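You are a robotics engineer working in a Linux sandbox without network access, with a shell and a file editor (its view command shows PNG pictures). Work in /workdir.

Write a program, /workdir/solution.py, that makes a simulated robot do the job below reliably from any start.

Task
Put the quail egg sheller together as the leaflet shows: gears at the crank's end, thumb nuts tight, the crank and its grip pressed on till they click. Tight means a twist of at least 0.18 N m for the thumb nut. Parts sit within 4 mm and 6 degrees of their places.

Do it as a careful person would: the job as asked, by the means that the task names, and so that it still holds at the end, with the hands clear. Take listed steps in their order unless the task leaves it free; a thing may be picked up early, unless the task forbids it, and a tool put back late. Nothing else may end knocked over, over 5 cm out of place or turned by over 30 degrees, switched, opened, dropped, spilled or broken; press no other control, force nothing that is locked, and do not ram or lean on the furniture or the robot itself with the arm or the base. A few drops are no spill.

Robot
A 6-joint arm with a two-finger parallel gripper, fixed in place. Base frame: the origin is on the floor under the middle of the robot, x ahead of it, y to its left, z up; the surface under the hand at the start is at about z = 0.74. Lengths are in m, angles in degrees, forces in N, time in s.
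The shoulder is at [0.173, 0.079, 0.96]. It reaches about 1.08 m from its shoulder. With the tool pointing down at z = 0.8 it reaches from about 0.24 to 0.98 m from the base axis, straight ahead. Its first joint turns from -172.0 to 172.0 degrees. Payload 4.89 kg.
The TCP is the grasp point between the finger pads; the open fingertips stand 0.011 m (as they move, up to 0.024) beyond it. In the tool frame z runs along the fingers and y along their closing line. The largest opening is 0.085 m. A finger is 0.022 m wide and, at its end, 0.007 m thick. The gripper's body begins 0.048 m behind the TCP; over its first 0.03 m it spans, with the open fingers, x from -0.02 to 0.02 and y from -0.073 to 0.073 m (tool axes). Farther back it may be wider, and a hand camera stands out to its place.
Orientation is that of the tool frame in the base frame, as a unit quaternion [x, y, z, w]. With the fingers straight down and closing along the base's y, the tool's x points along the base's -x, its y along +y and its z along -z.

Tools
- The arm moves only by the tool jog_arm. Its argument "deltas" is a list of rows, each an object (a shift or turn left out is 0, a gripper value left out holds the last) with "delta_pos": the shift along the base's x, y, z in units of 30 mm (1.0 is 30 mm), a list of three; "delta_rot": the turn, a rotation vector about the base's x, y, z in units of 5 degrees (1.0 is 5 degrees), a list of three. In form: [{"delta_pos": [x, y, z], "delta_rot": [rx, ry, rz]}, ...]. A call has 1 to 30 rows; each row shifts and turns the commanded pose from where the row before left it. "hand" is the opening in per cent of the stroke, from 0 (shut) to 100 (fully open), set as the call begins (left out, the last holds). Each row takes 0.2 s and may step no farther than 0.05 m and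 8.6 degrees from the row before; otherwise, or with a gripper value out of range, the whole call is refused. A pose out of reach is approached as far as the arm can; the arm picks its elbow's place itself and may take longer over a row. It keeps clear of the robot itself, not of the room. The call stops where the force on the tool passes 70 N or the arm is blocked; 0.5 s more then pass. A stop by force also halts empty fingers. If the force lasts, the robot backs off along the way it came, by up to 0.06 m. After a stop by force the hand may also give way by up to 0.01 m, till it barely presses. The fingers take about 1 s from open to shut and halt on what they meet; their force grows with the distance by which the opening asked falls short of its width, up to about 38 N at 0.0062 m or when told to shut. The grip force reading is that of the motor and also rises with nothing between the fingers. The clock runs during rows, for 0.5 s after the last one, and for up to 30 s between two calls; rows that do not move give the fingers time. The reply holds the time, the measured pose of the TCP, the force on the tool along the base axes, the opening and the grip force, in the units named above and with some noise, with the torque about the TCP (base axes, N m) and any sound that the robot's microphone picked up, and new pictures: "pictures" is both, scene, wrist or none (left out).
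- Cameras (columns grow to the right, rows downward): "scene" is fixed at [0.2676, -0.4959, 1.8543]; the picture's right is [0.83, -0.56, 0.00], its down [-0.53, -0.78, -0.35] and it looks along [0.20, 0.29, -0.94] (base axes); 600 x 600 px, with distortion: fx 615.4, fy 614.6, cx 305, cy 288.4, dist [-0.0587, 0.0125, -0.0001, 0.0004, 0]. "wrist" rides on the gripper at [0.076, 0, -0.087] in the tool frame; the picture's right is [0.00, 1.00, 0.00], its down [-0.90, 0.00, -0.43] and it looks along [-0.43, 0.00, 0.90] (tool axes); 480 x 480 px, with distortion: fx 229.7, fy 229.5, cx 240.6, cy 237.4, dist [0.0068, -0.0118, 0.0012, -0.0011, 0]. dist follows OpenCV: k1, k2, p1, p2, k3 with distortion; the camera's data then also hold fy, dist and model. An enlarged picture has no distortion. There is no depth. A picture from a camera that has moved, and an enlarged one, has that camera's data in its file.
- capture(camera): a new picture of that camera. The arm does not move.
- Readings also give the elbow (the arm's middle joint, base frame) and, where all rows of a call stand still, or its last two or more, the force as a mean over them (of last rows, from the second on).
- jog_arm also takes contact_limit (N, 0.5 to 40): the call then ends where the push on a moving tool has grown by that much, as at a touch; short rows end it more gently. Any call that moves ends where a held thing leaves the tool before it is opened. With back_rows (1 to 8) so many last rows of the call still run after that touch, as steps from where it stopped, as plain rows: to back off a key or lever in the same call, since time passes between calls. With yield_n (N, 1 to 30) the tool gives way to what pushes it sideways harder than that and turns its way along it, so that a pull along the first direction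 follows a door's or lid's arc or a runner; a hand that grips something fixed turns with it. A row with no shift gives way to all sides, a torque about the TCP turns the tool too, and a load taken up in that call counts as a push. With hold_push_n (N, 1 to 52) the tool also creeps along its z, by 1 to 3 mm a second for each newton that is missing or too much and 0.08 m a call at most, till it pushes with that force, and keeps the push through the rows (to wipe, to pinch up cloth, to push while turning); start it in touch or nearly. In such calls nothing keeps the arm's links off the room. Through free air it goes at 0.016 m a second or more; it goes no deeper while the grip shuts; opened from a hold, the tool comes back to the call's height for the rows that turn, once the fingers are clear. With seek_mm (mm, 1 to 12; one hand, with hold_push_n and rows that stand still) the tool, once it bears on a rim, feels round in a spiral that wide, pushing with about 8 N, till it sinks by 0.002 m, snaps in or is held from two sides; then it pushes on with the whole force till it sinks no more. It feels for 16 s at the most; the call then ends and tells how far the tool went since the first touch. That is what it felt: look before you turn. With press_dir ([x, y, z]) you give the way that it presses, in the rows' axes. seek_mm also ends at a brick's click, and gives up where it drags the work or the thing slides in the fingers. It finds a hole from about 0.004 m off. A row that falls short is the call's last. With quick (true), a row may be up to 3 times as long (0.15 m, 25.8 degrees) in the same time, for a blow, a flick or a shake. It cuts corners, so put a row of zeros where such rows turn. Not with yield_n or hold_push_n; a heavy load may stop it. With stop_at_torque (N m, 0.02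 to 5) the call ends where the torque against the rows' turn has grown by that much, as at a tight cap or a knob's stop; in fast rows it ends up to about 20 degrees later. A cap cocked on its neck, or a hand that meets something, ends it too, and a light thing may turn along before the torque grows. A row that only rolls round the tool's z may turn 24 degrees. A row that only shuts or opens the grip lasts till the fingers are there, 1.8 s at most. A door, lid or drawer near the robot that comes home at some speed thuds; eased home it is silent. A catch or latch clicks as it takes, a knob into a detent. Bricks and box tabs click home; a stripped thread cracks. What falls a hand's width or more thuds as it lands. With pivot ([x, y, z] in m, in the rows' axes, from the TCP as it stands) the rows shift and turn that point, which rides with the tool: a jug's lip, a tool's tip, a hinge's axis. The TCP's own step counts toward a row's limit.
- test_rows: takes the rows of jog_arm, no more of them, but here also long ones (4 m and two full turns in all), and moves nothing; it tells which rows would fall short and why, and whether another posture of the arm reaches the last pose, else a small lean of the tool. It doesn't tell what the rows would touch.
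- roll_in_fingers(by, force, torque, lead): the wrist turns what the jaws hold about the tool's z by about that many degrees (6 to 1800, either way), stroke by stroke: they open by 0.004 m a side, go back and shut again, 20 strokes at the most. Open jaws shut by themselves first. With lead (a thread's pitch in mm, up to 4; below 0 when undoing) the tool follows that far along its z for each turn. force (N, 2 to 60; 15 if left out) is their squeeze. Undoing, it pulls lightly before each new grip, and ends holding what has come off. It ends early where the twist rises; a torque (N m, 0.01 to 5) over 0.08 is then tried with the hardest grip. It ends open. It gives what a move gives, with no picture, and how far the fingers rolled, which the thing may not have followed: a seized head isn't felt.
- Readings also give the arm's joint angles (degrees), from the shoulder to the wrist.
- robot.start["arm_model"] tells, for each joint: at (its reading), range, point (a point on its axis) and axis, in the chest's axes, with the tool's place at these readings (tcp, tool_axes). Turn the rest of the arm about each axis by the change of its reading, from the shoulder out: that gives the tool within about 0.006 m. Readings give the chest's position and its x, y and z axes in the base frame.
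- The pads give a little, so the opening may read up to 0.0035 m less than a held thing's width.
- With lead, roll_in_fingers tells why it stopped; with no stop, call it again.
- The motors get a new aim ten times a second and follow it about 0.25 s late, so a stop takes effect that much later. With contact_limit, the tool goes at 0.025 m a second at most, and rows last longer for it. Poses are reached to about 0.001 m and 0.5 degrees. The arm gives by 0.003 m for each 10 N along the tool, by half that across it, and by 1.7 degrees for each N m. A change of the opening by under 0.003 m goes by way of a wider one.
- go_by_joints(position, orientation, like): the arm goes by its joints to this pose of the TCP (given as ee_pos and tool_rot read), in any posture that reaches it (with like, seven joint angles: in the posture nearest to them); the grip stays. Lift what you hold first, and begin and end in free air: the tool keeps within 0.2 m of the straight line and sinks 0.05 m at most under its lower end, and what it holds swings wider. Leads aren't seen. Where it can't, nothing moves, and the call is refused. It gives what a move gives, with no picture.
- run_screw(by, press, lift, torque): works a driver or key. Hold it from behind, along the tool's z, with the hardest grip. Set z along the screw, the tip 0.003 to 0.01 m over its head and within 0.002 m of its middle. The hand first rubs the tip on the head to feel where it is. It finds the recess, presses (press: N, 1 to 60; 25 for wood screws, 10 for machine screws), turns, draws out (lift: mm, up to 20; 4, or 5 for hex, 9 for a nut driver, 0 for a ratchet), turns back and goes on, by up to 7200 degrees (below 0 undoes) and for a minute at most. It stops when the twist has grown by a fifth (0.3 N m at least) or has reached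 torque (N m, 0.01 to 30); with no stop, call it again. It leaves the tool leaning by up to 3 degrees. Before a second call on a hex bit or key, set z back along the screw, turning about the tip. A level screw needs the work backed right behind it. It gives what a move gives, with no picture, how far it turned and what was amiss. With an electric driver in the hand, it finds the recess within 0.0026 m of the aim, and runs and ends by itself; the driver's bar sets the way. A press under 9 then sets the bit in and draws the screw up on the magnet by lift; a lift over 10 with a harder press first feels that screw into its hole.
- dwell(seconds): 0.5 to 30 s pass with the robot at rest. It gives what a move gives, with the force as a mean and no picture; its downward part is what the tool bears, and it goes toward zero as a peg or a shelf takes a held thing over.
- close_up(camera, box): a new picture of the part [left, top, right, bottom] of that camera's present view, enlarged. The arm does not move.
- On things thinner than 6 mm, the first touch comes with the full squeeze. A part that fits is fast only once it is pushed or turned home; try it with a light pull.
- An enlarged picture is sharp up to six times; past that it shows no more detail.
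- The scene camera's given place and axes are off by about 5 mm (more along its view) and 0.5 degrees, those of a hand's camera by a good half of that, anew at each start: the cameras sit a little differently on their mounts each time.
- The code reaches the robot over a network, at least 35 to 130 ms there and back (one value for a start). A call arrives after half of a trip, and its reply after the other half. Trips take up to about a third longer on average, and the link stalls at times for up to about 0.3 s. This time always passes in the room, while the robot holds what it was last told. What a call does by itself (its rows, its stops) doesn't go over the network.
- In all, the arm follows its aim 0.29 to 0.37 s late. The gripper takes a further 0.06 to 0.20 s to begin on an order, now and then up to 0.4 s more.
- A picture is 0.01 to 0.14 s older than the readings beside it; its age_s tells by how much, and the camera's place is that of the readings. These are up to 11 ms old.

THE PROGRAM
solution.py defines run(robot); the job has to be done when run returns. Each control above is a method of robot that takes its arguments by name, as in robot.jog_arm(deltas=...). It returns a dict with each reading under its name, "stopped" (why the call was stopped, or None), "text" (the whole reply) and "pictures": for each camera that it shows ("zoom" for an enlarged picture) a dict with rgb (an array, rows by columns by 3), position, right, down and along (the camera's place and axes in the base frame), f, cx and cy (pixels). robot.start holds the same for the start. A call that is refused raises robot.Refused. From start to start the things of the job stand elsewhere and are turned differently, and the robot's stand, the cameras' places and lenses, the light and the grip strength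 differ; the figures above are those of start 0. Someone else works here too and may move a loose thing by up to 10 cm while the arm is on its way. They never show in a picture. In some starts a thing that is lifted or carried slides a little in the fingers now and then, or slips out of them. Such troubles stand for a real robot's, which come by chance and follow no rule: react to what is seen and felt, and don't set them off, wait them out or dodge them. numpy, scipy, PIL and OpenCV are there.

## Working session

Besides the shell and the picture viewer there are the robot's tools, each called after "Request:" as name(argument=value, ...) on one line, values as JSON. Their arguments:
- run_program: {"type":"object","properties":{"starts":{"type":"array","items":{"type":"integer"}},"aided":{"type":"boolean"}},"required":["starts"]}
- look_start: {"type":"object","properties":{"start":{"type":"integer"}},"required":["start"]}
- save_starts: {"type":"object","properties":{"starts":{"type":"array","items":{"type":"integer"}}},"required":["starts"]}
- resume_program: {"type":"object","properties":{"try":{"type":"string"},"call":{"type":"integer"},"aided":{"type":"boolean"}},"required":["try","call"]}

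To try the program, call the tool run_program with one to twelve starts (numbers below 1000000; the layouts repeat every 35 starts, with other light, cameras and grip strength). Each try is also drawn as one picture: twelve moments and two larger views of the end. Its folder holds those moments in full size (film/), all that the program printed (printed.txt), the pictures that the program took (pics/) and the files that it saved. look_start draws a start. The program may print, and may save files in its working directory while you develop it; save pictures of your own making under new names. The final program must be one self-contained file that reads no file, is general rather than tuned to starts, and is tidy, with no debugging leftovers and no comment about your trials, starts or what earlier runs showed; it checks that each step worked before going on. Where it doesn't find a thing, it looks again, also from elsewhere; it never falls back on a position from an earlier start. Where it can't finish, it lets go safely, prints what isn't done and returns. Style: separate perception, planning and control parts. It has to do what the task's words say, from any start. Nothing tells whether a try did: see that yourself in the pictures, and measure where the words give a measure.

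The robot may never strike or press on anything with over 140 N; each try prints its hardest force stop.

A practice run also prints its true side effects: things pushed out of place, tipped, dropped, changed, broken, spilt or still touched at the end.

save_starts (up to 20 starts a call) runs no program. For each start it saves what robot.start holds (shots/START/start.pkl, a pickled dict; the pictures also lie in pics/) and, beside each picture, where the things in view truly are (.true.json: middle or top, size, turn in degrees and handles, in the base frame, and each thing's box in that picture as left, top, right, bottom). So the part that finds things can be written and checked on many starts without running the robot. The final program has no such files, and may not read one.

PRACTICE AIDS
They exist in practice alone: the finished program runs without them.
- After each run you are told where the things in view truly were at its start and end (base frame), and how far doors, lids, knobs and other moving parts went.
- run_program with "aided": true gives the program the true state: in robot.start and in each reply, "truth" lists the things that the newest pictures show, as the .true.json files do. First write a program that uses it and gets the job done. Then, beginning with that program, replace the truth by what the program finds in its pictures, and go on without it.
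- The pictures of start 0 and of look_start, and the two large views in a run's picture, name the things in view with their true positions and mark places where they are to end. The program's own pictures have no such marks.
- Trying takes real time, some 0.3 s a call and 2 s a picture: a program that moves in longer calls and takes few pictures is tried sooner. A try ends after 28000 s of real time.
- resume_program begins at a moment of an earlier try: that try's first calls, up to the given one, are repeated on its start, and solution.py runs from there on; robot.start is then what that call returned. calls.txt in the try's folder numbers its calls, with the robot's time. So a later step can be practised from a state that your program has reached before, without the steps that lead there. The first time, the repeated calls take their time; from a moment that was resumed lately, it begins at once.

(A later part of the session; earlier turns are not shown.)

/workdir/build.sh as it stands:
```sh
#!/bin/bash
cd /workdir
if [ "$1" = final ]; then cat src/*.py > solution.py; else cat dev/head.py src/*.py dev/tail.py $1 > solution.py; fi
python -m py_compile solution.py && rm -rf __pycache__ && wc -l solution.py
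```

```bash
cd /workdir && cat src/h_arm.py src/i_job.py
```

```text
# ==================================================================================================
# Control
# ==================================================================================================

class Trouble(Exception):
    """Something did not go as planned; the step can be tried again."""


class Arm:
    """Moves the arm and the fingers, and keeps their latest readings."""

    def __init__(self, robot, kinematics):
        self.robot, self.kinematics = robot, kinematics
        self.read(robot.start)

    def read(self, reply):
        self.pose = shift(*1000 * np.array(reply["ee_pos"]))
        self.pose[:3, :3] = Rotation.from_quat(reply["tool_rot"]).as_matrix()
        self.gap = 1000 * reply["finger_gap"]
        self.force = np.array(reply.get("mean force", reply["contact_force"]))
        self.joints = np.array(reply["joint angles"])[self.kinematics.moving]
        self.text = reply["text"]
        return reply["stopped"]

    def follow(self, poses, opening=None, **options):
        """Goes through the poses, a row for each; gives why it was stopped, or None."""
        rows = [{"delta_pos": ((there[:3, 3] - here[:3, 3]) / 30).tolist(),
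                 "delta_rot": (rotation_vector(there @ inverse(here)) / 5).tolist()}
                for here, there in zip([self.pose, *poses], poses)]
        if opening is not None:
            options["hand"] = float(np.clip(100 * opening / FULL_GAP, 0, 100))
        for first in range(0, len(rows), 30):
            stopped = self.read(self.robot.jog_arm(deltas=rows[first:first + 30], **options))
            if stopped:
                return stopped
        return None

    def line(self, goal, step=45.0, **options):
        return self.follow(straight(self.pose, goal, step), **options)

    def rest(self, rows, **options):
        return self.follow([self.pose] * rows, **options)

    def set_fingers(self, opening):
        self.rest(1, opening=opening)

    def settle(self, goal, tolerance=0.45, **options):
        """Makes small corrections till the tool is level with a pose to within the tolerance."""
        for _ in range(6):
            error = goal[:3, 3] - self.pose[:3, 3]
            if length(error * (1, 1, 0.4)) < tolerance and turned(goal, self.pose) < 0.3:
                return
            if self.follow([blend(self.pose, goal, 0.75)], **options):
                return

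    def travel(self, goal, body, terrain, opening=None, headroom=22):
        """Goes to a pose over whatever stands between; the body is what rides with the tool."""
        joints = self.kinematics.posture(goal)
        if joints is None:
            raise Trouble("a pose is out of the arm's reach")
        change = joints - self.joints
        stopped = self.follow(route(self.pose, goal, change[0] - change[-1], body, terrain, headroom) + [goal], opening)
        if stopped or length(goal[:3, 3] - self.pose[:3, 3]) > 12:
            raise Trouble(f"the arm did not arrive ({stopped})")

    def roll(self, angle, **options):
        return self.read(self.robot.roll_in_fingers(by=angle, **options))


# ==================================================================================================
# The job
# ==================================================================================================

SURE = 0.42                     # the quality from which a thing counts as seen


class Hand:
    """The arm with its camera and whatever it holds, moving among the known things."""

    def __init__(self, robot):
        kinematics = Kinematics(robot.start)
        self.arm, self.eye, self.world = Arm(robot, kinematics), Eye(robot), World()
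        self.planner = Planner(kinematics, self.world, self.eye)
        self.hold = None        # the held part's pose in the tool frame
        self.held_gap = None

    def body(self):
        """Points of the hand and the held part, in the tool frame."""
        held = self.world.held
        if held is None:
            return np.concatenate([hand_points(FULL_GAP), hand_points(45), hand_points(10)])
        return np.concatenate([hand_points(round(self.arm.gap)), apply(self.hold, held.kind.shape.points[:400])])

    def screens(self, with_part=True):
        """What stands in the camera's view, in the tool frame."""
        held = self.world.held
        return [hand_triangles(self.arm.gap)] + ([apply(self.hold, held.kind.shape.triangles)] if held and with_part else [])

    def go(self, goal, opening=None):
        self.arm.travel(goal, self.body(), self.planner.terrain(), opening)
        self.check_hold()

    def check_hold(self):
        if self.world.held and self.arm.gap < max(self.held_gap - 6, 0.5 * self.held_gap - 0.3):
            raise Trouble(f"the {self.world.held.kind.name} has left the fingers")

    def shoot(self, points, margin, with_part=True):
        tool = self.arm.pose
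        return self.eye.shoot(tool, [apply(tool, screen) for screen in self.screens(with_part)], points[:300], margin)

    def visit(self, poses, points, margin, opening=None):
        """Pictures of some points from these poses, the nearest first."""
        views, poses = [], list(poses)
        while poses:
            poses.sort(key=lambda pose: length(pose[:3, 3] - self.arm.pose[:3, 3]) + 4 * turned(pose, self.arm.pose))
            self.go(poses.pop(0), opening)
            views.append(self.shoot(points, margin))
        return views


class Scout:
    """Moves the camera about to find things, and keeps the world up to date."""

    def __init__(self, hand):
        self.hand, self.arm, self.world, self.planner = hand, hand.arm, hand.world, hand.planner

    def overview(self, x=576, sideways=0):
        """Pictures of the whole table from high above."""
        views, places = [], np.array([-520, -180, 160]) + sideways
        for y in places if self.arm.pose[1, 3] < places[1] else places[::-1]:
            for pitch, lefts in ((0, (0, 7 / 16)), (-25, (7 / 32,)))[:2 if y == places[1] else 1]:
                self.hand.go(tool_pose((x, y, self.world.table + 493), 0, pitch), FULL_GAP)
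                screens = [apply(self.arm.pose, screen) for screen in self.hand.screens()]
                views += [self.hand.eye.take((left, 0), 9 / 16, screens) for left in lefts]
        return views

    def chart(self, views, kind=None):
        if kind and kind.name == "leaflet":
            return Chart(views, (550, -500), (1100, 200), self.world.table, 4, kind.shape.radius)
        return Chart(views, (270, -850), (920, 420), self.world.table, 3, 200)

    def first_look(self):
        """Finds the frame, calibrates the camera on it, and then finds all the other things."""
        self.arm.line(shift(z=max(self.world.table + 400 - self.arm.pose[2, 3], 0)) @ self.arm.pose, opening=FULL_GAP)
        for x, sideways in ((576, 0), (610, 90)):
            views = self.overview(x, sideways)
            for frame in spot(self.chart(views), views, KINDS["frame"], [], 1)[:2]:
                if self.calibrate(frame, views):
                    self.world.things, self.world.seated = [frame], {"frame": frame}
                    self.take_stock(views)
                    return
        raise Trouble("the sheller's frame is not to be seen")

    def calibrate(self, frame, views):
        """Finds how the camera sits, and the table's height, from views of the frame; gives whether it could."""
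        poses = []
        for yaw, pitch, distance, aside in ((-90, 0, 330, 0.3), (0, 24, 330, 0), (0, -28, 330, 0), (90, 0, 330, 0.3),
                                            (90, 0, 330, -0.3), (-90, 0, 330, -0.3)):
            tool = tool_pose((0, 0, 0), yaw + heading(frame.centre), pitch)
            camera = tool @ CAMERA_IN_TOOL
            tool = shift(*frame.centre - apply(camera, distance * unit([aside, -0.35, 1]))) @ tool
            tool[2, 3] = max(tool[2, 3], self.world.table + 300)
            if self.arm.kinematics.posture(tool) is not None:
                poses.append(tool)
        near, mount = self.hand.visit(poses, frame.points, 20), self.hand.eye.mount
        frame.pose = refine(views + near, frame.kind.shape, frame.pose, spreads=(5, 4, 3, 2, 1, 0.5, 0.3),
                            count=500, mount=mount)
        frame.quality = quality(near, frame.kind, frame.pose)
        if frame.quality < SURE:
            mount.offset = np.eye(4)
            return False
        self.world.table = apply(frame.pose, (-22, 0, 0))[2]
        frame.pose = shift(*frame.pose[:2, 3], self.world.table) @ turn(Z * heading(frame.pose[:3, 0]))
        return True

    def take_stock(self, views, thorough=()):
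        """Finds every thing that is not yet in the sheller."""
        world, chart = self.world, self.chart(views)
        world.things = list(world.seated.values())
        for kind in KINDS.values():
            wanted = kind.count - len(world.all(kind.name))
            if wanted:
                found = spot(self.chart(views, kind) if kind.name == "leaflet" else chart, views, kind, world.things,
                             wanted, kind.name in thorough)
                world.things += [thing for thing in found[:wanted] if thing.quality > 0.2]

    def study(self, thing):
        """Looks closely at a thing to learn just how it lies; gives the views, or None if it is not there."""
        world, yaw = self.world, lean_and_yaw(self.arm.pose)[1]
        for reach in (20, 130, 20):
            views = self.hand.visit(self.planner.viewpoints(thing, yaw, 3), thing.points, reach + 10, FULL_GAP)
            found = examine(views, thing, world.without(thing), world.table, reach)
            if found.quality >= SURE or reach > 20 and found.quality > 0.3:
                thing.pose, thing.quality = found.pose, found.quality
                if reach == 20:
                    return views
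            elif reach > 20:
                break
        return None

    def find(self, name):
        """A loose thing of a kind with close views of it, looking again and from elsewhere if need be."""
        for place in (None, (576, 0), (520, -110), (620, 110)):
            if place:
                views = self.overview(*place)
                self.track_sheller(self.world.sheller(), views)
                self.take_stock(views, [name])
            for thing in sorted(self.world.loose(name), key=lambda thing: thing.centre[0]):
                views = self.study(thing)
                if views:
                    return thing, views
        raise Trouble(f"the {name} is not to be found")

    def track_sheller(self, sheller, views):
        """Brings the sheller's pose up to date; gives how far it has moved."""
        world, kind = self.world, sheller.kind
        others = world.without(*world.seated.values())
        screens = screens_near(sheller, others)
        pose = refine(views, kind.shape, world.frame.pose, screens, LEVEL, count=1000)
        sheller.quality = support(views, kind.shape, pose, screens, count=1000)
        if sheller.quality < SURE:
            found = examine(views, sheller, [], world.table, 130)
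            if found.quality > sheller.quality:
                pose, sheller.quality = refine(views, kind.shape, found.pose, screens, LEVEL, count=1000), found.quality
        if sheller.quality < 0.3:
            raise Trouble("the sheller is not where it was")
        moved = length(apply(pose, kind.shape.corners) - apply(world.frame.pose, kind.shape.corners)).max()
        world.move_sheller(pose)
        sheller.pose = pose
        return moved

    def measure_hold(self, view):
        """Brings the held part's pose in the hand up to date."""
        hand, held, tool = self.hand, self.world.held, self.arm.pose
        doubt = Doubt((2, 0.7, 1.5), (0.7, 4, 0.7 if held.kind.long else 3), tool @ shift(z=fingertip(self.arm.gap) - 6))
        fits = []
        for x, z, pitch in ((0, 0, 0), (0, 4, 0), (4, 0, 0), (-4, 0, 0), (0, 0, 6), (0, 0, -6), (0, -4, 0),
                            (0, 8, 0), (0, 2, 14), (0, 2, -14), (9, 0, 0), (-9, 0, 0)):
            guess = doubt.frame @ shift(x, 0, z) @ turn(Y * pitch) @ inverse(doubt.frame) @ tool @ hand.hold
            pose = refine([view], held.kind.shape, guess, (), doubt, (2, 1, 0.5, 0.3) if fits else (1, 0.5, 0.3), 500)
            fits.append((quality([view], held.kind, pose) - 0.03 * bool(fits), pose))
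            if len(fits) == 6 and max(merit for merit, _ in fits) == fits[0][0] > 0.5:
                break
        held.quality, held.pose = max(fits, key=lambda fit: fit[0])
        if held.quality < 0.25:
            raise Trouble(f"the {held.kind.name} is not in the fingers as it was")
        hand.hold = inverse(tool) @ held.pose


class Fitter:
    """Picks the parts up and puts them in their places."""

    def __init__(self, hand, scout):
        self.hand, self.scout = hand, scout
        self.arm, self.world, self.planner = hand.arm, hand.world, hand.planner

    def do(self, step):
        """Fits one part, trying again after whatever goes wrong."""
        for _ in range(8):
            try:
                thing, views = self.scout.find(step.kind)
                pair = self.planner.to_seat(thing, step, ())
                if pair is None:
                    self.rearrange(thing, views)
                    continue
                self.pick(thing, views, pair[0])
                self.fit(step, pair[1])
                self.check(step, thing)
                return
            except Trouble as trouble:
                print(f"{step.name}: {trouble}")
                self.let_go()
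        raise Trouble(f"the {step.name} could not be fitted")

    def pick(self, thing, views, reach):
        """Grasps a thing and lifts it clear of what holds it."""
        arm, hand, kind = self.arm, self.hand, thing.kind
        hand.go(reach.tool @ shift(z=-42), reach.opening)
        view, screens = hand.shoot(thing.points, 10), screens_near(thing, self.world.without())
        pose = refine([view], kind.shape, reach.pose, screens, Doubt((1, 1, 0.1), (0.05, 0.05, 0.3)), (1, 0.5, 0.3))
        if quality([view], kind, pose, screens) < 0.55 * thing.quality or kind.apart(pose, reach.pose)[0] > 3:
            raise Trouble(f"the {kind.name} has been moved")
        tool = blend(reach.pose, pose, 0.5) @ reach.grasp.pose
        stopped = arm.line(tool @ shift(z=-24), 5, contact_limit=5)
        if not stopped:
            arm.settle(tool @ shift(z=-24), 0.8)
            stopped = arm.line(tool, 2.5, contact_limit=5)
        if stopped:
            arm.line(arm.pose @ shift(z=-30), 10)
            raise Trouble(f"the fingers met something on the way to the {kind.name}")
        arm.settle(tool, 0.6)
        arm.set_fingers(0)
        hand.hold = inverse(reach.grasp.pose)
        hand.hold[[0, 2], 3] += (inverse(arm.pose) @ tool)[[0, 2], 3]
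        self.world.held, hand.held_gap = thing, arm.gap
        if not -5 < arm.gap - reach.grasp.width < 4:
            arm.set_fingers(reach.opening)
            self.world.held = None
            raise Trouble(f"the fingers did not close on the {kind.name}")
        if arm.line(shift(z=28) @ tool, 4, contact_limit=15):
            raise Trouble(f"the {kind.name} did not come up")
        hand.check_hold()
        self.scout.measure_hold(hand.shoot(apply(arm.pose @ hand.hold, kind.shape.points), 10, False))

    def tool_for(self, pose, near):
        """The tool's pose that puts the held part at a pose, turned as little as can be from another."""
        hold = self.hand.hold
        return self.world.held.kind.nearest_like(pose, near @ hold) @ inverse(hold)

    def seat(self, step):
        return self.world.seated[step.base].pose @ step.seat

    def fit(self, step, reach):
        """Takes the held part to its seat and lets go of it there."""
        arm, hand, world = self.arm, self.hand, self.world
        sheller, thing = world.sheller(), world.held
        rise = apply(reach.pose, thing.kind.shape.centre)[2] - apply(self.seat(step), thing.kind.shape.centre)[2]
        planned = inverse(world.frame.pose) @ reach.tool
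        for _ in range(3):
            tool = self.tool_for(self.seat(step), world.frame.pose @ planned)
            above = sheller.points[:, 2].max() + 12 - apply(tool, hand.body())[:, 2].min()
            poses = self.planner.side_views(shift(z=above) @ tool, hand.body(), hand.screens(), sheller)
            views = hand.visit(poses, sheller.points, 30)
            if self.scout.track_sheller(sheller, views) < 15 and self.line_up(step, sheller, views, tool):
                break
        else:
            raise Trouble("the sheller does not keep still")
        tool = self.tool_for(self.seat(step), arm.pose)
        {"lay": self.lay, "screw": self.screw, "click": self.click}[step.finish](step, tool, rise)
        self.release(reach.opening)

    def line_up(self, step, sheller, views, tool):
        """From just over the seat, measures the held part and what it goes on; gives whether that is there."""
        hand, world = self.hand, self.world
        held, base = world.held, world.seated[step.base]
        hand.go(shift(z=step.gates[0] + 26) @ self.tool_for(self.seat(step), tool))
        points = apply(self.arm.pose @ hand.hold, held.kind.shape.points[:150])
        view = hand.shoot(np.concatenate([points, points - 45 * Z]), 25, False)
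        self.scout.measure_hold(view)
        view.screens.append(held.triangles)
        pose = refine([view], sheller.kind.shape, sheller.pose, (), Doubt((0.5, 0.5, 0.1), (0.02, 0.02, 0.05)),
                      (1, 0.5, 0.3), 1000)
        if support([view], sheller.kind.shape, pose, spread=0.8, count=1000) < 0.25:
            return False
        if base is not world.frame:
            base.pose = refine([*views, view, view], base.kind.shape, base.pose, screens_near(base, world.without()),
                               Doubt((1, 1, 0.2), (0.3, 0.3, 3)), (1, 0.5, 0.3))
        else:
            world.move_sheller(blend(sheller.pose, pose, 0.5))
        return True

    def lower(self, tool, gates, floor):
        """Lowers the held part through the gates towards its seat, feeling for each, down to a height."""
        arm, offset = self.arm, np.zeros(3)
        for gate, after in zip(gates, [*gates[1:], -np.inf]):
            through = max(gate - 7, after + 2, floor)
            for radius, angle in [(0, 0)] + [(r, a + 45 * (r == 2)) for r in (1, 2) for a in (0, 180, 90, 270)]:
                aim = shift(*offset + radius * towards(angle + heading(tool[:3, 0]))) @ tool
                arm.line(shift(z=gate + 2.5) @ aim, 3.5, contact_limit=6)
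                arm.settle(shift(z=gate + 2.5) @ aim, contact_limit=6)
                stopped = arm.line(shift(z=through) @ aim, 1.0, contact_limit=4)
                self.hand.check_hold()
                if not stopped or arm.pose[2, 3] - tool[2, 3] < max(through + 1, 1.5):
                    offset = aim[:3, 3] - tool[:3, 3]
                    break
            else:
                raise Trouble("it does not go in")
        return shift(*offset) @ tool

    def lay(self, step, tool, rise):
        arm = self.arm
        tool = self.lower(tool, step.gates, rise + 0.5)
        for height, pace in ((rise + 4, 3.0), (rise - 0.7, 0.8)):
            for _ in range(4):
                if arm.pose[2, 3] - tool[2, 3] < max(height, 1) or not arm.line(shift(z=height) @ tool, pace, contact_limit=4):
                    break

    def screw(self, step, tool, rise):
        arm = self.arm
        arm.line(shift(z=step.gates[0] + 2.5) @ tool, 4, contact_limit=6)
        arm.settle(shift(z=step.gates[0] + 2.5) @ tool)
        arm.line(shift(z=step.gates[0] - 8) @ tool, 0.8, contact_limit=3)
        for _ in range(6):
            if arm.roll(1800, torque=0.23, lead=1.0) or "twist" in arm.text:
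                return
        raise Trouble("the nut does not get tight")

    def click(self, step, tool, rise):
        arm = self.arm
        tool = self.lower(tool, step.gates, step.gates[0] - 5)
        for limit in (12, 20, 30):
            arm.line(shift(z=-6) @ tool, 0.8, contact_limit=limit)
            if "click" in arm.text:
                return
        raise Trouble("it did not click")

    def release(self, opening):
        """Opens the fingers and draws them back along themselves."""
        arm, thing = self.arm, self.world.held
        thing.pose = arm.pose @ self.hand.hold
        arm.set_fingers(opening)
        self.world.held = None
        arm.line(arm.pose @ shift(z=-30), 5, contact_limit=10)

    def check(self, step, thing):
        """Looks whether a part sits in its place, and counts it as part of the sheller if so."""
        world, kind, seat = self.world, thing.kind, self.seat(step)
        left_at, thing.pose = thing.pose, seat
        poses = self.planner.viewpoints(thing, lean_and_yaw(self.arm.pose)[1], 3)
        views, screens = self.hand.visit(poses, thing.points, 20, FULL_GAP), screens_near(thing, world.without())
        fits = [refine(views, kind.shape, guess, screens, Doubt((3, 3, 3), (3, 3, 5)), spreads, 500)
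                for guess, spreads in ((seat, (1, 0.5, 0.3)), (left_at, (2, 1, 0.5, 0.3)))]
        thing.quality, pose = max(((quality(views, kind, fit, screens), fit) for fit in fits), key=lambda fit: fit[0])
        thing.pose = kind.nearest_like(pose, seat)
        distance, angle = kind.apart(thing.pose, seat)
        if thing.quality < 0.3 or distance > 3 or angle > 4:
            raise Trouble("it does not sit in its place")
        world.seated[step.name] = thing

    def rearrange(self, thing, views):
        """Lays a thing that cannot be fitted as it lies down in a better way."""
        pair = self.planner.to_free_place(thing)
        if pair is None:
            raise Trouble(f"there is no way to take hold of the {thing.kind.name}")
        self.pick(thing, views, pair[0])
        self.put_down(pair[1])

    def put_down(self, reach):
        tool = self.tool_for(reach.pose, reach.tool)
        self.hand.go(shift(z=25) @ tool)
        self.scout.measure_hold(self.hand.shoot(apply(self.arm.pose @ self.hand.hold, self.world.held.kind.shape.points), 10, False))
        tool = self.tool_for(reach.pose, reach.tool)
        self.arm.line(shift(z=5) @ tool, 4, contact_limit=4)
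        self.arm.line(shift(z=-1.5) @ tool, 0.7, contact_limit=2)
        self.release(reach.opening)

    def let_go(self):
        """After a trouble, gets the hand empty and clear."""
        if self.world.held:
            self.release(self.arm.gap + 10)


def run(robot):
    hand = Hand(robot)
    scout, steps = Scout(hand), leaflet_steps(1)
    try:
        scout.first_look()
        steps = leaflet_steps(1 if hand.world.frame.pose[0, 1] > 0 else -1)
        for step in steps:
            Fitter(hand, scout).do(step)
        print("The sheller is put together.")
    except Trouble as trouble:
        print(f"Stopped: {trouble}. Not done:", ", ".join(step.name for step in steps if step.name not in hand.world.seated))
```

```bash
cd /workdir && cat dev/head.py dev/tail.py dev/lib.py dev/truth.py tmp/pl.py tmp/sv.py tmp/ex.py
```

```text
import os; os.environ['OPENBLAS_NUM_THREADS']='1'


# ---- development logging ----
import pickle,time,traceback,resource,re
np.set_printoptions(precision=1,suppress=True,linewidth=200); cv2.setNumThreads(1)
_LOG=open('log.txt','w',buffering=1); _S={'clock':0,'call':0,'view':0,'truth':None,'depth':0}
os.makedirs('v',exist_ok=True)
_NAMES={'sheller frame':'frame','rubber roller':'roller','feed spiral':'spiral','shell pan':'pan','side pane':'pane','red sheller cover':'cover','white hopper':'hopper','hopper stopper':'stopper','blue egg catcher':'catcher','worm shaft':'shaft','thumb nut':'nut','crank':'crank','red crank grip':'grip'}
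def log(*a): print(f"[{_S['call']} {_S['clock']:.0f}s cpu{time.process_time():.0f}]",*a,file=_LOG)
_print=print
def print(*a,**k):
    _print(*a,**k)
    if 'file' not in k: log('PRINT',*a)
def _pp(T): return f'{T[:3,3]} r{rotation_vector(T)}'
def _true(th):
    c=[t for t in _S['truth'] or [] if _NAMES.get(t['name'])==th.kind.name]
    if not c: return ''
    t=min(c,key=lambda t:length(np.array(t['centre'])*1000-th.centre)); return f" true-est {np.array(t['centre'])*1000-th.centre} tilt {t.get('tilt')} yaw {t.get('yaw')}"
def _th(t): return f'{t.kind.name} q{t.quality:.2f} c{t.centre} yaw {heading(t.pose[:3,0]):.1f} up{t.pose[2,:3]*57.3}'+_true(t)
class _Robot:
    def __init__(s,r): s.r=r; s.start=r.start; s.Refused=r.Refused
    def __getattr__(s,n):
        def f(**k):
            r=getattr(s.r,n)(**k); _S['call']+=1; _S['clock']=r.get('clock',_S['clock'])
            if r.get('truth'): _S['truth']=r['truth']
            if n!='close_up':
                o={a:(round(b,2) if isinstance(b,float) else b) for a,b in k.items() if a!='deltas'}; d=np.sum([x['delta_pos'] for x in k['deltas']],0)*30 if 'deltas' in k else ''
                extra=[l for l in r['text'].split('\n') if l.split(':')[0] not in r or 'sound' in l]
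                log('  .',n[:4],len(k.get('deltas',())),d,o or '','->',np.array(r['ee_pos'])*1000,'F',np.array(r['contact_force']),'T',r['torque'],f"gap {r['finger_gap']*1000:.1f}",r['stopped'] or '',' | '.join(extra)[:600])
            return r
        return f
def _wrap(cls,name,after=None,before=None):
    f=getattr(cls,name)
    def g(self,*a,**k):
        if before: log(name,before(self,*a,**k))
        try: r=f(self,*a,**k)
        except Trouble as e:
            if after and name in('check','measure_hold','track_sheller'): log(name,'FAILED',after(self,None,*a,**k))
            raise
        if after: log(name,'=>',after(self,r,*a,**k))
        return r
    setattr(cls,name,g)
def _dump(w): return dict(table=w.table,things=[(t.kind.name,t.pose,t.quality,next((n for n,x in w.seated.items() if x is t),None),t is w.held) for t in w.things])
def _saveview(self,v,*a):
    _S['view']+=1; h=_S.get('hand')
    pickle.dump(dict(rgb=cv2.imencode('.jpg',v.rgb[:,:,::-1],[1,95,cv2.IMWRITE_JPEG_SAMPLING_FACTOR,cv2.IMWRITE_JPEG_SAMPLING_FACTOR_444])[1],reported=v.reported,f=v.f,middle=v.middle,screens=[s.astype('f4') for s in v.screens],mount=v.mount.offset,truth=_S['truth'],world=h and _dump(h.world),tool=h and h.arm.pose,hold=h and h.hold,gap=h and h.arm.gap,held_gap=h and h.held_gap,call=_S['call']),open(f"v/{_S['view']}.pkl",'wb')); return f"view {_S['view']}"
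_wrap(Eye,'take',_saveview)
_wrap(Hand,'__init__',lambda s,r,*a:_S.update(hand=s))
_wrap(Scout,'calibrate',lambda s,r,f,v:f'{r} {_th(f)} table {s.world.table:.1f} mount {_pp(s.hand.eye.mount.offset)}')
_wrap(Scout,'take_stock',lambda s,r,*a:'; '.join(f'{t.kind.name} {t.quality:.2f} {t.centre.round().astype(int)}' for t in s.world.things))
_wrap(Scout,'study',lambda s,r,t,*a,**k:f'{bool(r)} {_th(t)}')
_wrap(Scout,'track_sheller',lambda s,r,sh,v,*a:f'moved {r and round(r,1)} q{sh.quality:.2f} {_th(s.world.frame)}')
def _bh(s,*a): _S['hold']=s.hand.hold.copy(); return ''
def _ah(s,r,*a):
    h=s.world.held; k=h.kind; new=k.nearest_like(inverse(s.arm.pose)@h.pose,_S['hold'])
    return f"{k.name} q{h.quality:.2f} change {apply(new,k.shape.centre)-apply(_S['hold'],k.shape.centre)} r{rotation_vector(new@inverse(_S['hold']))}"+_true(h)
_f=Scout.measure_hold
def _mh(s,*a): _bh(s); return _f(s,*a)
Scout.measure_hold=_mh
_wrap(Scout,'measure_hold',_ah)
def _pair(s,r,*a,**k): return r and f'width {r[0].grasp.width} gcost {r[0].grasp.cost:.1f} '+' -> '.join(f'{x.tool[:3,3]} lean{lean_and_yaw(x.tool)[0]} yaw {lean_and_yaw(x.tool)[1]:.0f} open {x.opening:.0f} cost {x.cost:.1f}' for x in r)
_wrap(Planner,'to_seat',_pair); _wrap(Planner,'to_free_place',_pair)
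_wrap(Fitter,'do',None,lambda s,st:'======== '+st.name)
def _bl(s,st,*a): _S['seat']=s.seat(st); return ''
_wrap(Fitter,'line_up',lambda s,r,st,*a:f"{r} seat change {_pp(inverse(_S['seat'])@s.seat(st))}",_bl)
for _n in('lay','screw','click'): _wrap(Fitter,_n,lambda s,r,st,tool,*a:f'off {s.arm.pose[:3,3]-tool[:3,3]}',lambda s,st,tool,*a:f'seat tool {tool[:3,3]}')
_wrap(Fitter,'check',lambda s,r,st,t,*a:f'{st.name} q{t.quality:.2f} off {_pp(inverse(s.seat(st))@t.pose)}'+_true(t))
_run=run
def run(robot):
    t=time.time()
    try: _run(_Robot(robot))
    except Exception: print(traceback.format_exc()[-900:])
    print(f'cpu {time.process_time():.0f} wall {time.time()-t:.0f} MB {resource.getrusage(0).ru_maxrss//1000}')
import glob,pickle,sys,os,json,time
for _f in sorted(glob.glob('/workdir/src/*.py')): exec(compile(open(_f).read(),_f,'exec'))
np.set_printoptions(precision=2,suppress=True,linewidth=160)
def loadv(f,mount,screens=()):
    v=View(list(pickle.load(open(f,'rb'))['pictures'].values())[0],mount,screens); v.name=os.path.basename(f)[:-4]; return v
def draw(v,items,scale=1.0,crop=None,count=500):
    im=np.ascontiguousarray(v.rgb[:,:,::-1].astype(np.uint8)); o=np.zeros(2); s=scale
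    if crop is not None:
        P=v.project(apply(items[0][1],items[0][0].corners)); c=(P.min(0)+P.max(0))/2; h=(P.max(0)-P.min(0)).max()*0.6+4; o=c-h; s=crop/(2*h); size=(crop,crop)
    else: size=(int(im.shape[1]*s),int(im.shape[0]*s))
    im=cv2.warpAffine(im,np.array([[s,0,-o[0]*s],[0,s,-o[1]*s]]),size,flags=cv2.INTER_CUBIC)
    for k,(sh,T) in enumerate(items):
        for p in (v.project(apply(T,outline(v,sh,T,(),count)[0]))-o)*s:
            x,y=int(round(p[0])),int(round(p[1]))
            if 0<=x<size[0] and 0<=y<size[1]: im[y,x]=(0,255,0)
    im=np.ascontiguousarray(im[::-1,::-1]); cv2.putText(im,getattr(v,'name',''),(3,14),0,0.45,(0,255,255),1)
    return im
def sheet(ims,W=1900,out='/workdir/tmp/m.png'):
    x=y=h=mx=0; C=np.zeros((6000,W,3),np.uint8)
    for im in ims:
        if x+im.shape[1]>W: x=0;y+=h+2;h=0
        C[y:y+im.shape[0],x:x+im.shape[1]]=im; x+=im.shape[1]+2; h=max(h,im.shape[0]); mx=max(mx,x)
    cv2.imwrite(out,C[:y+h,:mx])
def pp(T): return f'{T[:3,3]} yaw {heading(T[:3,0]):.2f} z{T[:3,2]*57.3}'
def fitdims(build,params,free,groups,stages=(1,.5,.3,.3),crease=32,verbose=True,zprior=None):
    """joint fit of shared dims and one pose per group. groups: list of [views,T,doubt6]"""
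    params=dict(params); n=len(free); T0=[g[1].copy() for g in groups]
    for sp in stages:
        tri=np.concatenate(build(**params)); sh=Shape(tri,crease=crease)
        dtri=[(np.concatenate(build(**{**params,k:params[k]+0.01}))-tri)/0.01 for k in free]
        E=np.concatenate([tri[:,[0,1]],tri[:,[1,2]],tri[:,[2,0]]]); dE=[np.concatenate([d[:,[0,1]],d[:,[1,2]],d[:,[2,0]]]) for d in dtri]
        TR=[traces_of(g[0],sh,g[1],(),sp,400) for g in groups]
        for t in sum(TR,[]):
            d=E[:,1]-E[:,0]; s=np.clip(np.einsum('pek,ek->pe',t.points[:,None]-E[:,0],d)/np.maximum((d*d).sum(1),1e-9),0,1)
            e=length(E[:,0]+s[...,None]*d-t.points[:,None]).argmin(1); s=s[np.arange(len(e)),e][:,None]
            t.D=np.array([q[e,0]*(1-s)+q[e,1]*s for q in dE]).reshape(len(free),len(e),3)
        for it in range(10):
            N=n+6*len(groups); H=np.eye(N)*1e-1; gr=np.zeros(N); W=[]
            for k,(g,traces) in enumerate(zip(groups,TR)):
                idx=np.r_[0:n,n+6*k:n+6*k+6]; T=g[1]
                for t in traces:
                    r,w=t.match(T); J=t.slopes(T,T[:3,3])[:,:6]; J=np.c_[np.einsum('fpk,pk->pf',t.D,J[:,:3]@T[:3,:3]),J]; W.append(w); w=w/t.spread**2
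                    H[np.ix_(idx,idx)]+=J.T@(J*w[:,None]); gr[idx]+=J.T@(w*r)
                pw=1/np.array(g[2],float)**2; dev=np.r_[T[:3,3]-T0[k][:3,3],rotation_vector(T@inverse(T0[k]))]; H[idx[n:],idx[n:]]+=pw; gr[idx[n:]]-=pw*dev
            x=np.linalg.solve(H,gr)
            for k,g in enumerate(groups): st=x[n+6*k:]; g[1]=shift(*st[:3])@turn(st[3:6],g[1][:3,3])@g[1]
            for k,dv in zip(free,x): params[k]+=dv
            for t in sum(TR,[]): t.points=t.points+np.einsum('f,fpk->pk',x[:n],t.D)
    if verbose: print('support',np.concatenate(W).mean().round(2),{k:round(float(params[k]),2) for k in free})
    return params
SETS=(35,36,37,38,49,51,52,53,56,58,60,68)
def loadset(s,mount=None,only=None):
    D=pickle.load(open(f'/workdir/data/v{s}.pkl','rb')); mount=mount or Mount(); out={}
    for n,d in D.items():
        if only and not any(o in n for o in only): continue
        p=dict(d['picture']); p['rgb']=cv2.imdecode(p['rgb'],1)
        v=View(p,mount,[apply(d['tool'],hand_triangles(d['gap']))]); v.name=f'{s}:{n}'; v.tool=d['tool']; out[n]=v
    return out
NAMES={'sheller frame':'frame','rubber roller':'roller','feed spiral':'spiral','shell pan':'pan','side pane':'pane','red sheller cover':'cover','white hopper':'hopper','hopper stopper':'stopper','blue egg catcher':'catcher','worm shaft':'shaft','thumb nut':'nut','crank':'crank','red crank grip':'grip'}
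def truepose(t):
    k=NAMES[t['name']]
    return k,shift(*np.array(t['centre'])*1000)@turn(Z*t['yaw'])@shift(*-SHAPES[k].centre)@shift(0,0,3*(k=='frame'))
def things(s): return json.load(open(f'/workdir/shots/{s%35}/pics/000_scene.true.json'))['things']
def mount_of(s):
    m=Mount(); m.offset=pickle.load(open('/workdir/data/mounts.pk','rb'))[s]; return m
import os; os.environ['OPENBLAS_NUM_THREADS']='1'
exec(open('dev/lib.py').read()); exec(open('dev/truth.py').read()); cv2.setNumThreads(1)
np.set_printoptions(precision=0)
for s in map(int,sys.argv[1:]):
    th=things(s); w=World(); W=[Thing(KINDS[truepose(t)[0]],truepose(t)[1]) for t in th]
    w.things=W+[Thing(KINDS['rack'],W[5].pose@shift(-4,-87,-10)),Thing(KINDS['board'],W[11].pose@shift(-98,0,-10))]
    w.things.append(Thing(KINDS['leaflet'],shift(W[11].pose[0,3]+175,-150,740)@turn(Z*-90))); w.seated={'frame':W[0]}
    P=Planner(Kinematics(pickle.load(open(f'shots/{s%35}/start.pkl','rb'))),w,None)
    for st in leaflet_steps(1 if W[0].pose[0,1]>0 else -1):
        t=sorted(w.loose(st.kind),key=lambda t:t.centre[0])[0]; t0=time.time(); r=P.to_seat(t,st,())
        if len(sys.argv)==2 or not r or r[0].cost+r[1].cost+r[0].grasp.cost>11: print(s,st.name,r and f'w {r[0].grasp.width} g {r[0].grasp.cost:.1f} '+' -> '.join(f'z{x.pose[2,3]-740:.0f} lean {length(lean_and_yaw(x.tool)[0]):.0f} yaw {lean_and_yaw(x.tool)[1]:.0f} open {x.opening:.0f} cost {x.cost:.1f}' for x in r),f'{time.time()-t0:.1f}s',flush=True)
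        t.pose=w.seated[st.base].pose@st.seat; w.seated[st.name]=t
import os; os.environ['OPENBLAS_NUM_THREADS']='1'
exec(open('dev/lib.py').read()); exec(open('dev/truth.py').read()); cv2.setNumThreads(1)
for s in map(int,sys.argv[1:]):
    V=list(loadset(s,mount_of(s),only=['sv']).values()); th=things(s); t0=time.time()
    ch=Chart(V,(280,-820),(920,420),740,3,200); known=[]; line=f'{s} '
    for kind in KINDS.values():
        if kind.name=='leaflet': continue
        C=spot(ch,V,kind,known,kind.count); got=C[:kind.count]; rest=C[kind.count:]
        known+=got; line+=f'|{kind.name[:4]} '
        for g in got:
            d=[length(np.array(x['centre'])*1000-g.centre) for x in th if NAMES[x['name']]==kind.name]
            line+=f'{g.quality*100:.0f}'+((f'[!{min(d):.0f}] ' if min(d)>5 else ' ') if d else f'/{heading(g.pose[:3,0]):.0f} ')
        line+=f'({rest[0].quality*100 if rest else 0:.0f})'
    print(line,f'{time.time()-t0:.0f}s',flush=True)
import resource; print(resource.getrusage(0).ru_maxrss//1000,'MB')
import os; os.environ['OPENBLAS_NUM_THREADS']='1'
exec(open('dev/lib.py').read()); exec(open('dev/truth.py').read()); cv2.setNumThreads(1)
rng=np.random.default_rng(1)
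for s in map(int,sys.argv[1:]):
    A=loadset(s,mount_of(s)); th=things(s); t0=time.time(); line=f'{s} '
    W=[Thing(KINDS[truepose(t)[0]],truepose(t)[1]) for t in th]
    H=[Thing(KINDS['rack'],W[5].pose@shift(-4,-87,-10)),Thing(KINDS['board'],W[11].pose@shift(-98,0,-10))]
    for t,w in list(zip(th,W))[1:]:
        k=w.kind.name; c=w.centre
        n0=min({n[:-1] for n in A if n[:-1].lstrip('0123456789')==k},key=lambda n:sum(length(A[n+i].project(c)-240) for i in '01'))
        V=[A[n0+'0'],A[n0+'1']]; t1=time.time()
        F=examine(V,Thing(w.kind,shift(*rng.uniform(-8,8,2))@w.pose),[o for o in W if o is not w]+H,740)
        F=[F]
        g=F[0]; riv=[f.quality for f in F if np.greater(w.kind.apart(f.pose,g.pose),(3,6)).any()]
        d=length(g.centre-c); tilt=angle_between(g.pose[:3,2],Z) if k not in('roller','spiral') else abs(90-angle_between(g.pose[:3,0],Z))
        if k=='pane': tilt=min(tilt,180-tilt)
        dy=abs(wrapped(heading(g.pose[:3,0])-t['yaw'])) if k in('roller','spiral','cover','crank') else 0
        line+=f'|{k[:4]} {g.quality*100:.0f}'+(f'[!{d:.1f}]' if d>2 else '')+(f'[tilt {tilt:.0f}/{t["tilt"]}]' if abs(tilt-t['tilt'])>2 else '')+(f'[yaw {dy:.0f}]' if dy>2 else '')+(f'{time.time()-t1:.0f}s' if time.time()-t1>3 else '')
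    print(line,f'{time.time()-t0:.0f}s',flush=True)
```

```bash
cd /workdir && ./build.sh && (python tmp/pl.py $(seq 0 17) > tmp/pl1.txt 2>&1 & python tmp/pl.py $(seq 18 34) > tmp/pl2.txt 2>&1 & ) ; echo started
```

```text
1911 solution.py
started
```

Request:
run_program(starts=[4,6], aided=true)

```text
start 4: the program ran to its end; ended at 719 s after 459 calls; force stops 0; side effects: none; picture: runs/011_start4/film.png
truly, at the start (base frame, m): sheller frame middle [0.564, -0.111, 0.797], turned 89.0 degrees; rubber roller middle [0.475, 0.193, 0.771], turned -89.0 degrees; rubber roller middle [0.525, 0.194, 0.771], turned -89.0 degrees; feed spiral middle [0.579, 0.195, 0.771], turned -89.0 degrees; shell pan middle [0.642, 0.195, 0.759], turned -89.0 degrees; side pane middle [0.695, 0.196, 0.79], turned -89.0 degrees; side pane middle [0.727, 0.197, 0.79], turned -89.0 degrees; red sheller cover middle [0.685, -0.425, 0.762], turned -90.0 degrees; white hopper middle [0.444, -0.114, 0.761], turned 42.0 degrees; hopper stopper middle [0.491, -0.61, 0.753], turned -65.0 degrees; blue egg catcher middle [0.44, -0.275, 0.759], turned 162.0 degrees; worm shaft middle [0.6, -0.523, 0.81], turned -90.0 degrees; thumb nut middle [0.466, -0.34, 0.758], turned 20.0 degrees; thumb nut middle [0.426, -0.471, 0.748], turned -173.0 degrees; crank middle [0.547, -0.493, 0.762], turned 92.0 degrees; red crank grip middle [0.428, -0.525, 0.753], turned 110.0 degrees
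truly, at the end (base frame, m): sheller frame middle [0.564, -0.111, 0.797], turned 89.0 degrees; rubber roller middle [0.576, -0.085, 0.788], turned 89.0 degrees; rubber roller middle [0.553, -0.084, 0.788], turned 89.0 degrees; feed spiral middle [0.538, -0.084, 0.814], turned 89.0 degrees; shell pan middle [0.564, -0.087, 0.763], turned 90.0 degrees; side pane middle [0.608, -0.082, 0.833], turned 88.0 degrees; side pane middle [0.603, -0.074, 0.836], turned 88.0 degrees; red sheller cover middle [0.685, -0.425, 0.762], turned -90.0 degrees; white hopper middle [0.444, -0.114, 0.761], turned 42.0 degrees; hopper stopper middle [0.491, -0.61, 0.753], turned -65.0 degrees; blue egg catcher middle [0.563, -0.222, 0.773], turned 108.0 degrees; worm shaft middle [0.6, -0.523, 0.81], turned -90.0 degrees; thumb nut middle [0.466, -0.34, 0.758], turned 20.0 degrees; thumb nut middle [0.426, -0.471, 0.748], turned -173.0 degrees; crank middle [0.547, -0.493, 0.762], turned 92.0 degrees; red crank grip middle [0.428, -0.525, 0.753], turned 110.0 degrees
first pane: it does not sit in its place
first pane: there is no way to take hold of the pane
first pane: there is no way to take hold of the pane
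second pane: there is no way to take hold of the pane
second pane: there is no way to take hold of the pane
second pane: there is no way to take hold of the pane
second pane: there is no way to take hold of the pane
second pane: a pose is out of the arm's reach
second pane: there is no way to take hold of the pane
second pane: there is no way to take hold of the pane
second pane: there is no way to take hold of the pane
Stopped: the second pane could not be fitted. Not done: second pane, cover, first nut, second nut, shaft, hopper, crank, stopper, grip
cpu 133 wall 1129 MB 314

start 6: the program ran to its end; ended at 632 s after 422 calls; force stops 0; side effects: none; picture: runs/011_start6/film.png
truly, at the start (base frame, m): sheller frame middle [0.606, -0.215, 0.797], turned -6.0 degrees; rubber roller middle [0.529, 0.112, 0.771], turned -88.0 degrees; rubber roller middle [0.579, 0.114, 0.771], turned -88.0 degrees; feed spiral middle [0.633, 0.116, 0.771], turned -88.0 degrees; shell pan middle [0.696, 0.117, 0.759], turned -88.0 degrees; side pane middle [0.749, 0.118, 0.79], turned -88.0 degrees; side pane middle [0.781, 0.119, 0.79], turned -88.0 degrees; red sheller cover middle [0.735, -0.525, 0.762], turned -90.0 degrees; white hopper middle [0.501, -0.359, 0.761], turned -146.0 degrees; hopper stopper middle [0.634, -0.451, 0.763], turned -162.0 degrees; blue egg catcher middle [0.552, -0.705, 0.759], turned -49.0 degrees; worm shaft middle [0.65, -0.623, 0.81], turned -90.0 degrees; thumb nut middle [0.597, -0.381, 0.748], turned -128.0 degrees; thumb nut middle [0.503, -0.477, 0.758], turned 1.0 degrees; crank middle [0.568, -0.542, 0.762], turned -90.0 degrees; red crank grip middle [0.522, -0.547, 0.763], turned -90.0 degrees
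truly, at the end (base frame, m): sheller frame middle [0.606, -0.215, 0.797], turned -6.0 degrees; rubber roller middle [0.633, -0.206, 0.788], turned -6.0 degrees; rubber roller middle [0.63, -0.229, 0.788], turned -6.0 degrees; feed spiral middle [0.635, -0.192, 0.814], turned -6.0 degrees; shell pan middle [0.628, -0.216, 0.763], turned 174.0 degrees; side pane middle [0.633, -0.174, 0.794], turned 174.0 degrees; side pane middle [0.597, -0.303, 0.75], turned 177.0 degrees; red sheller cover middle [0.735, -0.525, 0.762], turned -90.0 degrees; white hopper middle [0.5, -0.363, 0.761], turned -148.0 degrees; hopper stopper middle [0.634, -0.451, 0.763], turned -162.0 degrees; blue egg catcher middle [0.496, -0.204, 0.773], turned -9.0 degrees; worm shaft middle [0.65, -0.623, 0.81], turned -90.0 degrees; thumb nut middle [0.597, -0.381, 0.748], turned -128.0 degrees; thumb nut middle [0.503, -0.477, 0.758], turned 1.0 degrees; crank middle [0.568, -0.542, 0.762], turned -90.0 degrees; red crank grip middle [0.522, -0.547, 0.763], turned -90.0 degrees
second pane: it does not go in
second pane: there is no way to take hold of the pane
second pane: there is no way to take hold of the pane
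second pane: there is no way to take hold of the pane
second pane: there is no way to take hold of the pane
second pane: there is no way to take hold of the pane
second pane: there is no way to take hold of the pane
second pane: there is no way to take hold of the pane
Stopped: the second pane could not be fitted. Not done: second pane, cover, first nut, second nut, shaft, hopper, crank, stopper, grip
cpu 85 wall 1001 MB 287
```

```bash
cd /workdir; cat tmp/pl1.txt tmp/pl2.txt | cut -c1-170; grep -v '  \. \|take =>' runs/011_start4/log.txt | cut -c1-260 | head -70
```

```text
0 first nut None 0.1s
2 catcher None 0.4s
3 first nut None 0.1s
7 first nut None 0.1s
13 stopper None 0.9s
20 stopper None 0.9s
25 second nut None 0.1s
25 stopper None 0.3s
27 first roller None 0.3s
27 stopper None 0.7s
33 second nut None 0.2s
34 first nut None 0.3s
[1 0s cpu1] __init__ => None
[25 39s cpu11] calibrate => True frame q0.63 c[ 563.8 -111.2  799.5] yaw 89.3 up[ 0.   0.  57.3] true-est [ 0.2  0.2 -2.5] tilt 0 yaw 89.0 table 739.5 mount [ 0.2 -3.3  4.5] r[-0.2 -0.   0.1]
[25 39s cpu49] take_stock => frame 0.63 [ 564 -111  799]; rack 0.56 [597 194 758]; board 0.67 [ 598 -425  755]; cover 0.73 [ 684 -425  762]; pane 0.81 [696 195 790]; pane 0.59 [728 196 788]; roller 0.70 [475 192 771]; roller 0.67 [525 193 771]; spiral 0.66 [57
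[25 39s cpu49] do ======== catcher
[31 75s cpu52] study => True catcher q0.88 c[ 440.1 -275.4  758.9] yaw -6.2 up[ 0.  -0.  57.3] true-est [-0.1  0.4  0.1] tilt 0 yaw 162.0
[31 75s cpu52] to_seat => width 55 gcost 0.0 [ 440.1 -275.4  783.7] lean[-0. -0.  0.] yaw -36 open 73 cost 1.1 -> [ 562.5 -222.6  797.1] lean[0. 0. 0.] yaw -91 open 67 cost 1.7
[43 95s cpu52] measure_hold => catcher q0.80 change [-0.  -0.8 -0.7] r[-0.2 -0.1  0. ] true-est [ 0.6  0.4 -0.3] tilt 0 yaw 163.0
[47 101s cpu53] track_sheller => moved 0.8 q0.61 frame q0.63 c[ 563.4 -110.7  799.6] yaw 89.3 up[-0.  -0.  57.3] true-est [ 0.6 -0.3 -2.6] tilt 0 yaw 89.0
[47 101s cpu53] line_up 
[49 104s cpu53] measure_hold => catcher q0.77 change [-0.   0.2  0.2] r[-0.2 -0.  -0. ] true-est [-0.3 -0.1 -0.5] tilt 0 yaw 108.0
[49 104s cpu53] line_up => True seat change [ 0.1 -0.1  0.1] r[-0.  0.  0.]
[49 104s cpu53] lay seat tool [ 562.9 -221.9  797.3]
[52 110s cpu53] lay => off [0.4 0.1 1. ]
[60 120s cpu54] check => catcher q0.89 off [-0.3 -0.5  0.7] r[-0.1  0.  -0. ] true-est [ 0.4  0.3 -0.1] tilt 0 yaw 108.0
[60 120s cpu54] do ======== pan
[66 128s cpu55] study => True pan q0.66 c[641.1 194.3 758.5] yaw -89.0 up[-0.  -0.  57.3] true-est [0.9 0.7 0.5] tilt 0 yaw -89.0
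[66 128s cpu55] to_seat => width 2 gcost 3.2 [613.1 193.8 782.8] lean[0. 0. 0.] yaw 91 open 12 cost 2.5 -> [591.7 -89.1 786.5] lean[-0. -0.  0.] yaw -91 open 14 cost 2.5
[75 146s cpu56] measure_hold => pan q0.74 change [0.3 0.2 2.3] r[-1.6  2.2  0.3] true-est [-0.3  0.4  2.9] tilt 0 yaw -89.0
[79 156s cpu56] track_sheller => moved 0.3 q0.69 frame q0.63 c[ 563.4 -110.8  799.7] yaw 89.3 up[-0.  -0.  57.3] true-est [ 0.6 -0.2 -2.7] tilt 0 yaw 89.0
[79 156s cpu56] line_up 
[81 158s cpu57] measure_hold => pan q0.78 change [-2.1 -0.5 -2.2] r[-0.2 -2.   0. ] true-est [1.2 1.6 0.1] tilt 3 yaw 90.0
[81 158s cpu57] line_up => True seat change [ 0.   0.1 -0. ] r[-0.  0.  0.]
[81 158s cpu57] lay seat tool [592.6 -86.8 785.5]
[95 181s cpu57] lay => off [-0.1  0.4  1.2]
[103 191s cpu57] check => pan q0.70 off [1.5 0.7 1.2] r[ 2.2 -0.1  0.3] true-est [ 0.7  0.4 -0.4] tilt 0 yaw 90.0
[103 191s cpu57] do ======== first roller
[109 198s cpu59] study => True roller q0.59 c[474.9 192.5 771.3] yaw -88.9 up[-0.1 -2.9 57.2] true-est [ 0.1  0.5 -0.3] tilt 0 yaw -89.0
[109 198s cpu59] to_seat => width 22 gcost 0.0 [470.9 192.4 790. ] lean[  0.3 -12.1   0. ] yaw 91 open 40 cost 2.0 -> [575.6 -85.  806.8] lean[-0. -0.  0.] yaw -91 open 34 cost 1.8
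[118 216s cpu60] measure_hold => roller q0.77 change [ 0.  -0.3  0. ] r[-0.   0.1 -0. ] true-est [ 0.1  0.8 -1. ] tilt 1 yaw -88.0
[122 225s cpu60] track_sheller => moved 0.1 q0.66 frame q0.63 c[ 563.3 -110.8  799.7] yaw 89.3 up[-0.  -0.  57.3] true-est [ 0.7 -0.2 -2.7] tilt 0 yaw 89.0
[122 225s cpu60] line_up 
[124 228s cpu60] measure_hold => roller q0.67 change [-0.2 -0.6  0. ] r[ 0.  -0.   0.1] true-est [ 0.6 -0.3 -0.5] tilt 12 yaw 89.0
[124 228s cpu60] line_up => True seat change [-0.1  0.1 -0. ] r[-0.  0.  0.]
[124 228s cpu60] lay seat tool [576.4 -84.6 807. ]
[150 263s cpu61] lay => off [ 0.1 -0.1  1. ]
[158 273s cpu61] check => first roller q0.66 off [-0.4 -0.   1.1] r[-0.   0.   0.1] true-est [ 0.4  0.5 -0.8] tilt 23 yaw 89.0
[158 273s cpu61] do ======== second roller
[164 280s cpu63] study => True roller q0.62 c[524.9 193.5 771.8] yaw -88.9 up[ -0.2 -14.   55.6] true-est [ 0.1  0.5 -0.8] tilt 0 yaw -89.0
[164 280s cpu66] to_seat => width 22 gcost 0.6 [524.6 193.5 792.4] lean[ 0.2 -0.9  0. ] yaw 91 open 40 cost 1.4 -> [541.2 -84.7 811.5] lean[ -0.4 -30.    0. ] yaw -91 open 34 cost 6.4
[173 301s cpu66] measure_hold => roller q0.76 change [ 0.2 -0.4  0. ] r[-0.   0.5  0. ] true-est [-0.6  0.8 -0.2] tilt 0 yaw -89.0
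[178 312s cpu67] track_sheller => moved 0.3 q0.62 frame q0.63 c[ 563.3 -111.1  799.7] yaw 89.4 up[-0.  -0.  57.3] true-est [ 0.7  0.1 -2.7] tilt 0 yaw 89.0
[178 312s cpu67] line_up 
[180 314s cpu67] measure_hold => roller q0.72 change [-0.7 -0.   0.2] r[-0. -0. -0.] true-est [ 0.  -0.  -0.6] tilt 30 yaw 89.0
[180 314s cpu67] line_up => True seat change [-0.  -0.1 -0. ] r[-0.  0.  0.]
[180 314s cpu67] lay seat tool [541.6 -84.  806. ]
[192 334s cpu67] lay => off [-0.3  0.2  5.5]
[200 344s cpu68] check => second roller q0.65 off [ 0.7 -0.2  0.5] r[ 0.  -0.1 -0. ] true-est [ 0.1  0.4 -0.2] tilt 7 yaw 89.0
[200 344s cpu68] do ======== spiral
[206 351s cpu70] study => True spiral q0.73 c[579.  194.7 770.9] yaw -88.9 up[-0.  -3.7 57.2] true-est [0.  0.3 0.1] tilt 0 yaw -89.0
[206 351s cpu70] to_seat => width 19 gcost 0.0 [580.3 189.7 790.1] lean[-0.1  3.7  0. ] yaw 91 open 37 cost 1.4 -> [534.4 -79.9 832.7] lean[ -0.1 -10.    0. ] yaw -91 open 31 cost 1.9
[215 369s cpu70] measure_hold => spiral q0.64 change [ 0.2 -0.5 -0.9] r[-0.   0.5 -0. ] true-est [-0.1  0.2 -0.5] tilt 0 yaw -89.0
[219 379s cpu71] track_sheller => moved 0.3 q0.68 frame q0.63 c[ 563.2 -111.   799.7] yaw 89.3 up[-0.  -0.  57.3] true-est [ 0.8  0.  -2.7] tilt 0 yaw 89.0
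[219 379s cpu71] line_up 
[221 381s cpu71] measure_hold => spiral q0.65 change [-0.4 -0.1  0.4] r[ 0.  -0.   0.1] true-est [ 0.7 -0.  -0.7] tilt 6 yaw 89.0
[221 381s cpu71] line_up => True seat change [ 0.  0. -0.] r[-0.  0.  0.]
[221 381s cpu71] lay seat tool [534.8 -80.  832.6]
[231 398s cpu71] lay => off [0.2 1.3 0.7]
[239 408s cpu72] check => spiral q0.58 off [ 1.1 -0.5  0.6] r[ 0.  -0.1  0.1] true-est [-0.  -0.3 -0.3] tilt 0 yaw 89.0
[239 408s cpu72] do ======== first pane
[245 416s cpu73] study => True pane q0.79 c[695.  196.1 789.5] yaw 91.1 up[-0.  -0.  57.3] true-est [ 0.  -0.1  0.5] tilt 0 yaw -89.0
[245 416s cpu73] to_seat => width 3 gcost 0.0 [695.  196.1 840.6] lean[-0. -0.  0.] yaw 91 open 21 cost 1.7 -> [606.6 -89.6 844.6] lean[-0. -0.  0.] yaw -91 open 15 cost 1.7
[253 432s cpu73] measure_hold => pane q0.88 change [-0.7 -0.2  0.1] r[-0.  -2.1  0.1] true-est [ 0.3 -0.6  0.3] tilt 0 yaw -89.0
[257 441s cpu74] track_sheller => moved 0.1 q0.62 frame q0.63 c[ 563.2 -111.   799.7] yaw 89.3 up[-0.  -0.  57.3] true-est [ 0.8  0.  -2.7] tilt 0 yaw 89.0
[257 441s cpu74] line_up 
[259 443s cpu74] measure_hold => pane q0.88 change [-2.  -0.5  5.2] r[-0.  -4.8 -0.2] true-est [0.9 2.1 5.3] tilt 2 yaw 89.0
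[259 443s cpu74] line_up => True seat change [ 0.1  0.  -0. ] r[-0.  0.  0.]
[259 443s cpu74] lay seat tool [607.3 -94.2 849.5]
[275 465s cpu74] lay => off [-0.1 -0.8 62.5]
[283 474s cpu75] check FAILED first pane q0.53 off [-4.3  0.1 66.1] r[-0.1 -0.5 -0.1] true-est [  0.6  15.1 -25.5] tilt 34 yaw 90.0
[283 474s cpu75] PRINT first pane: it does not sit in its place
```

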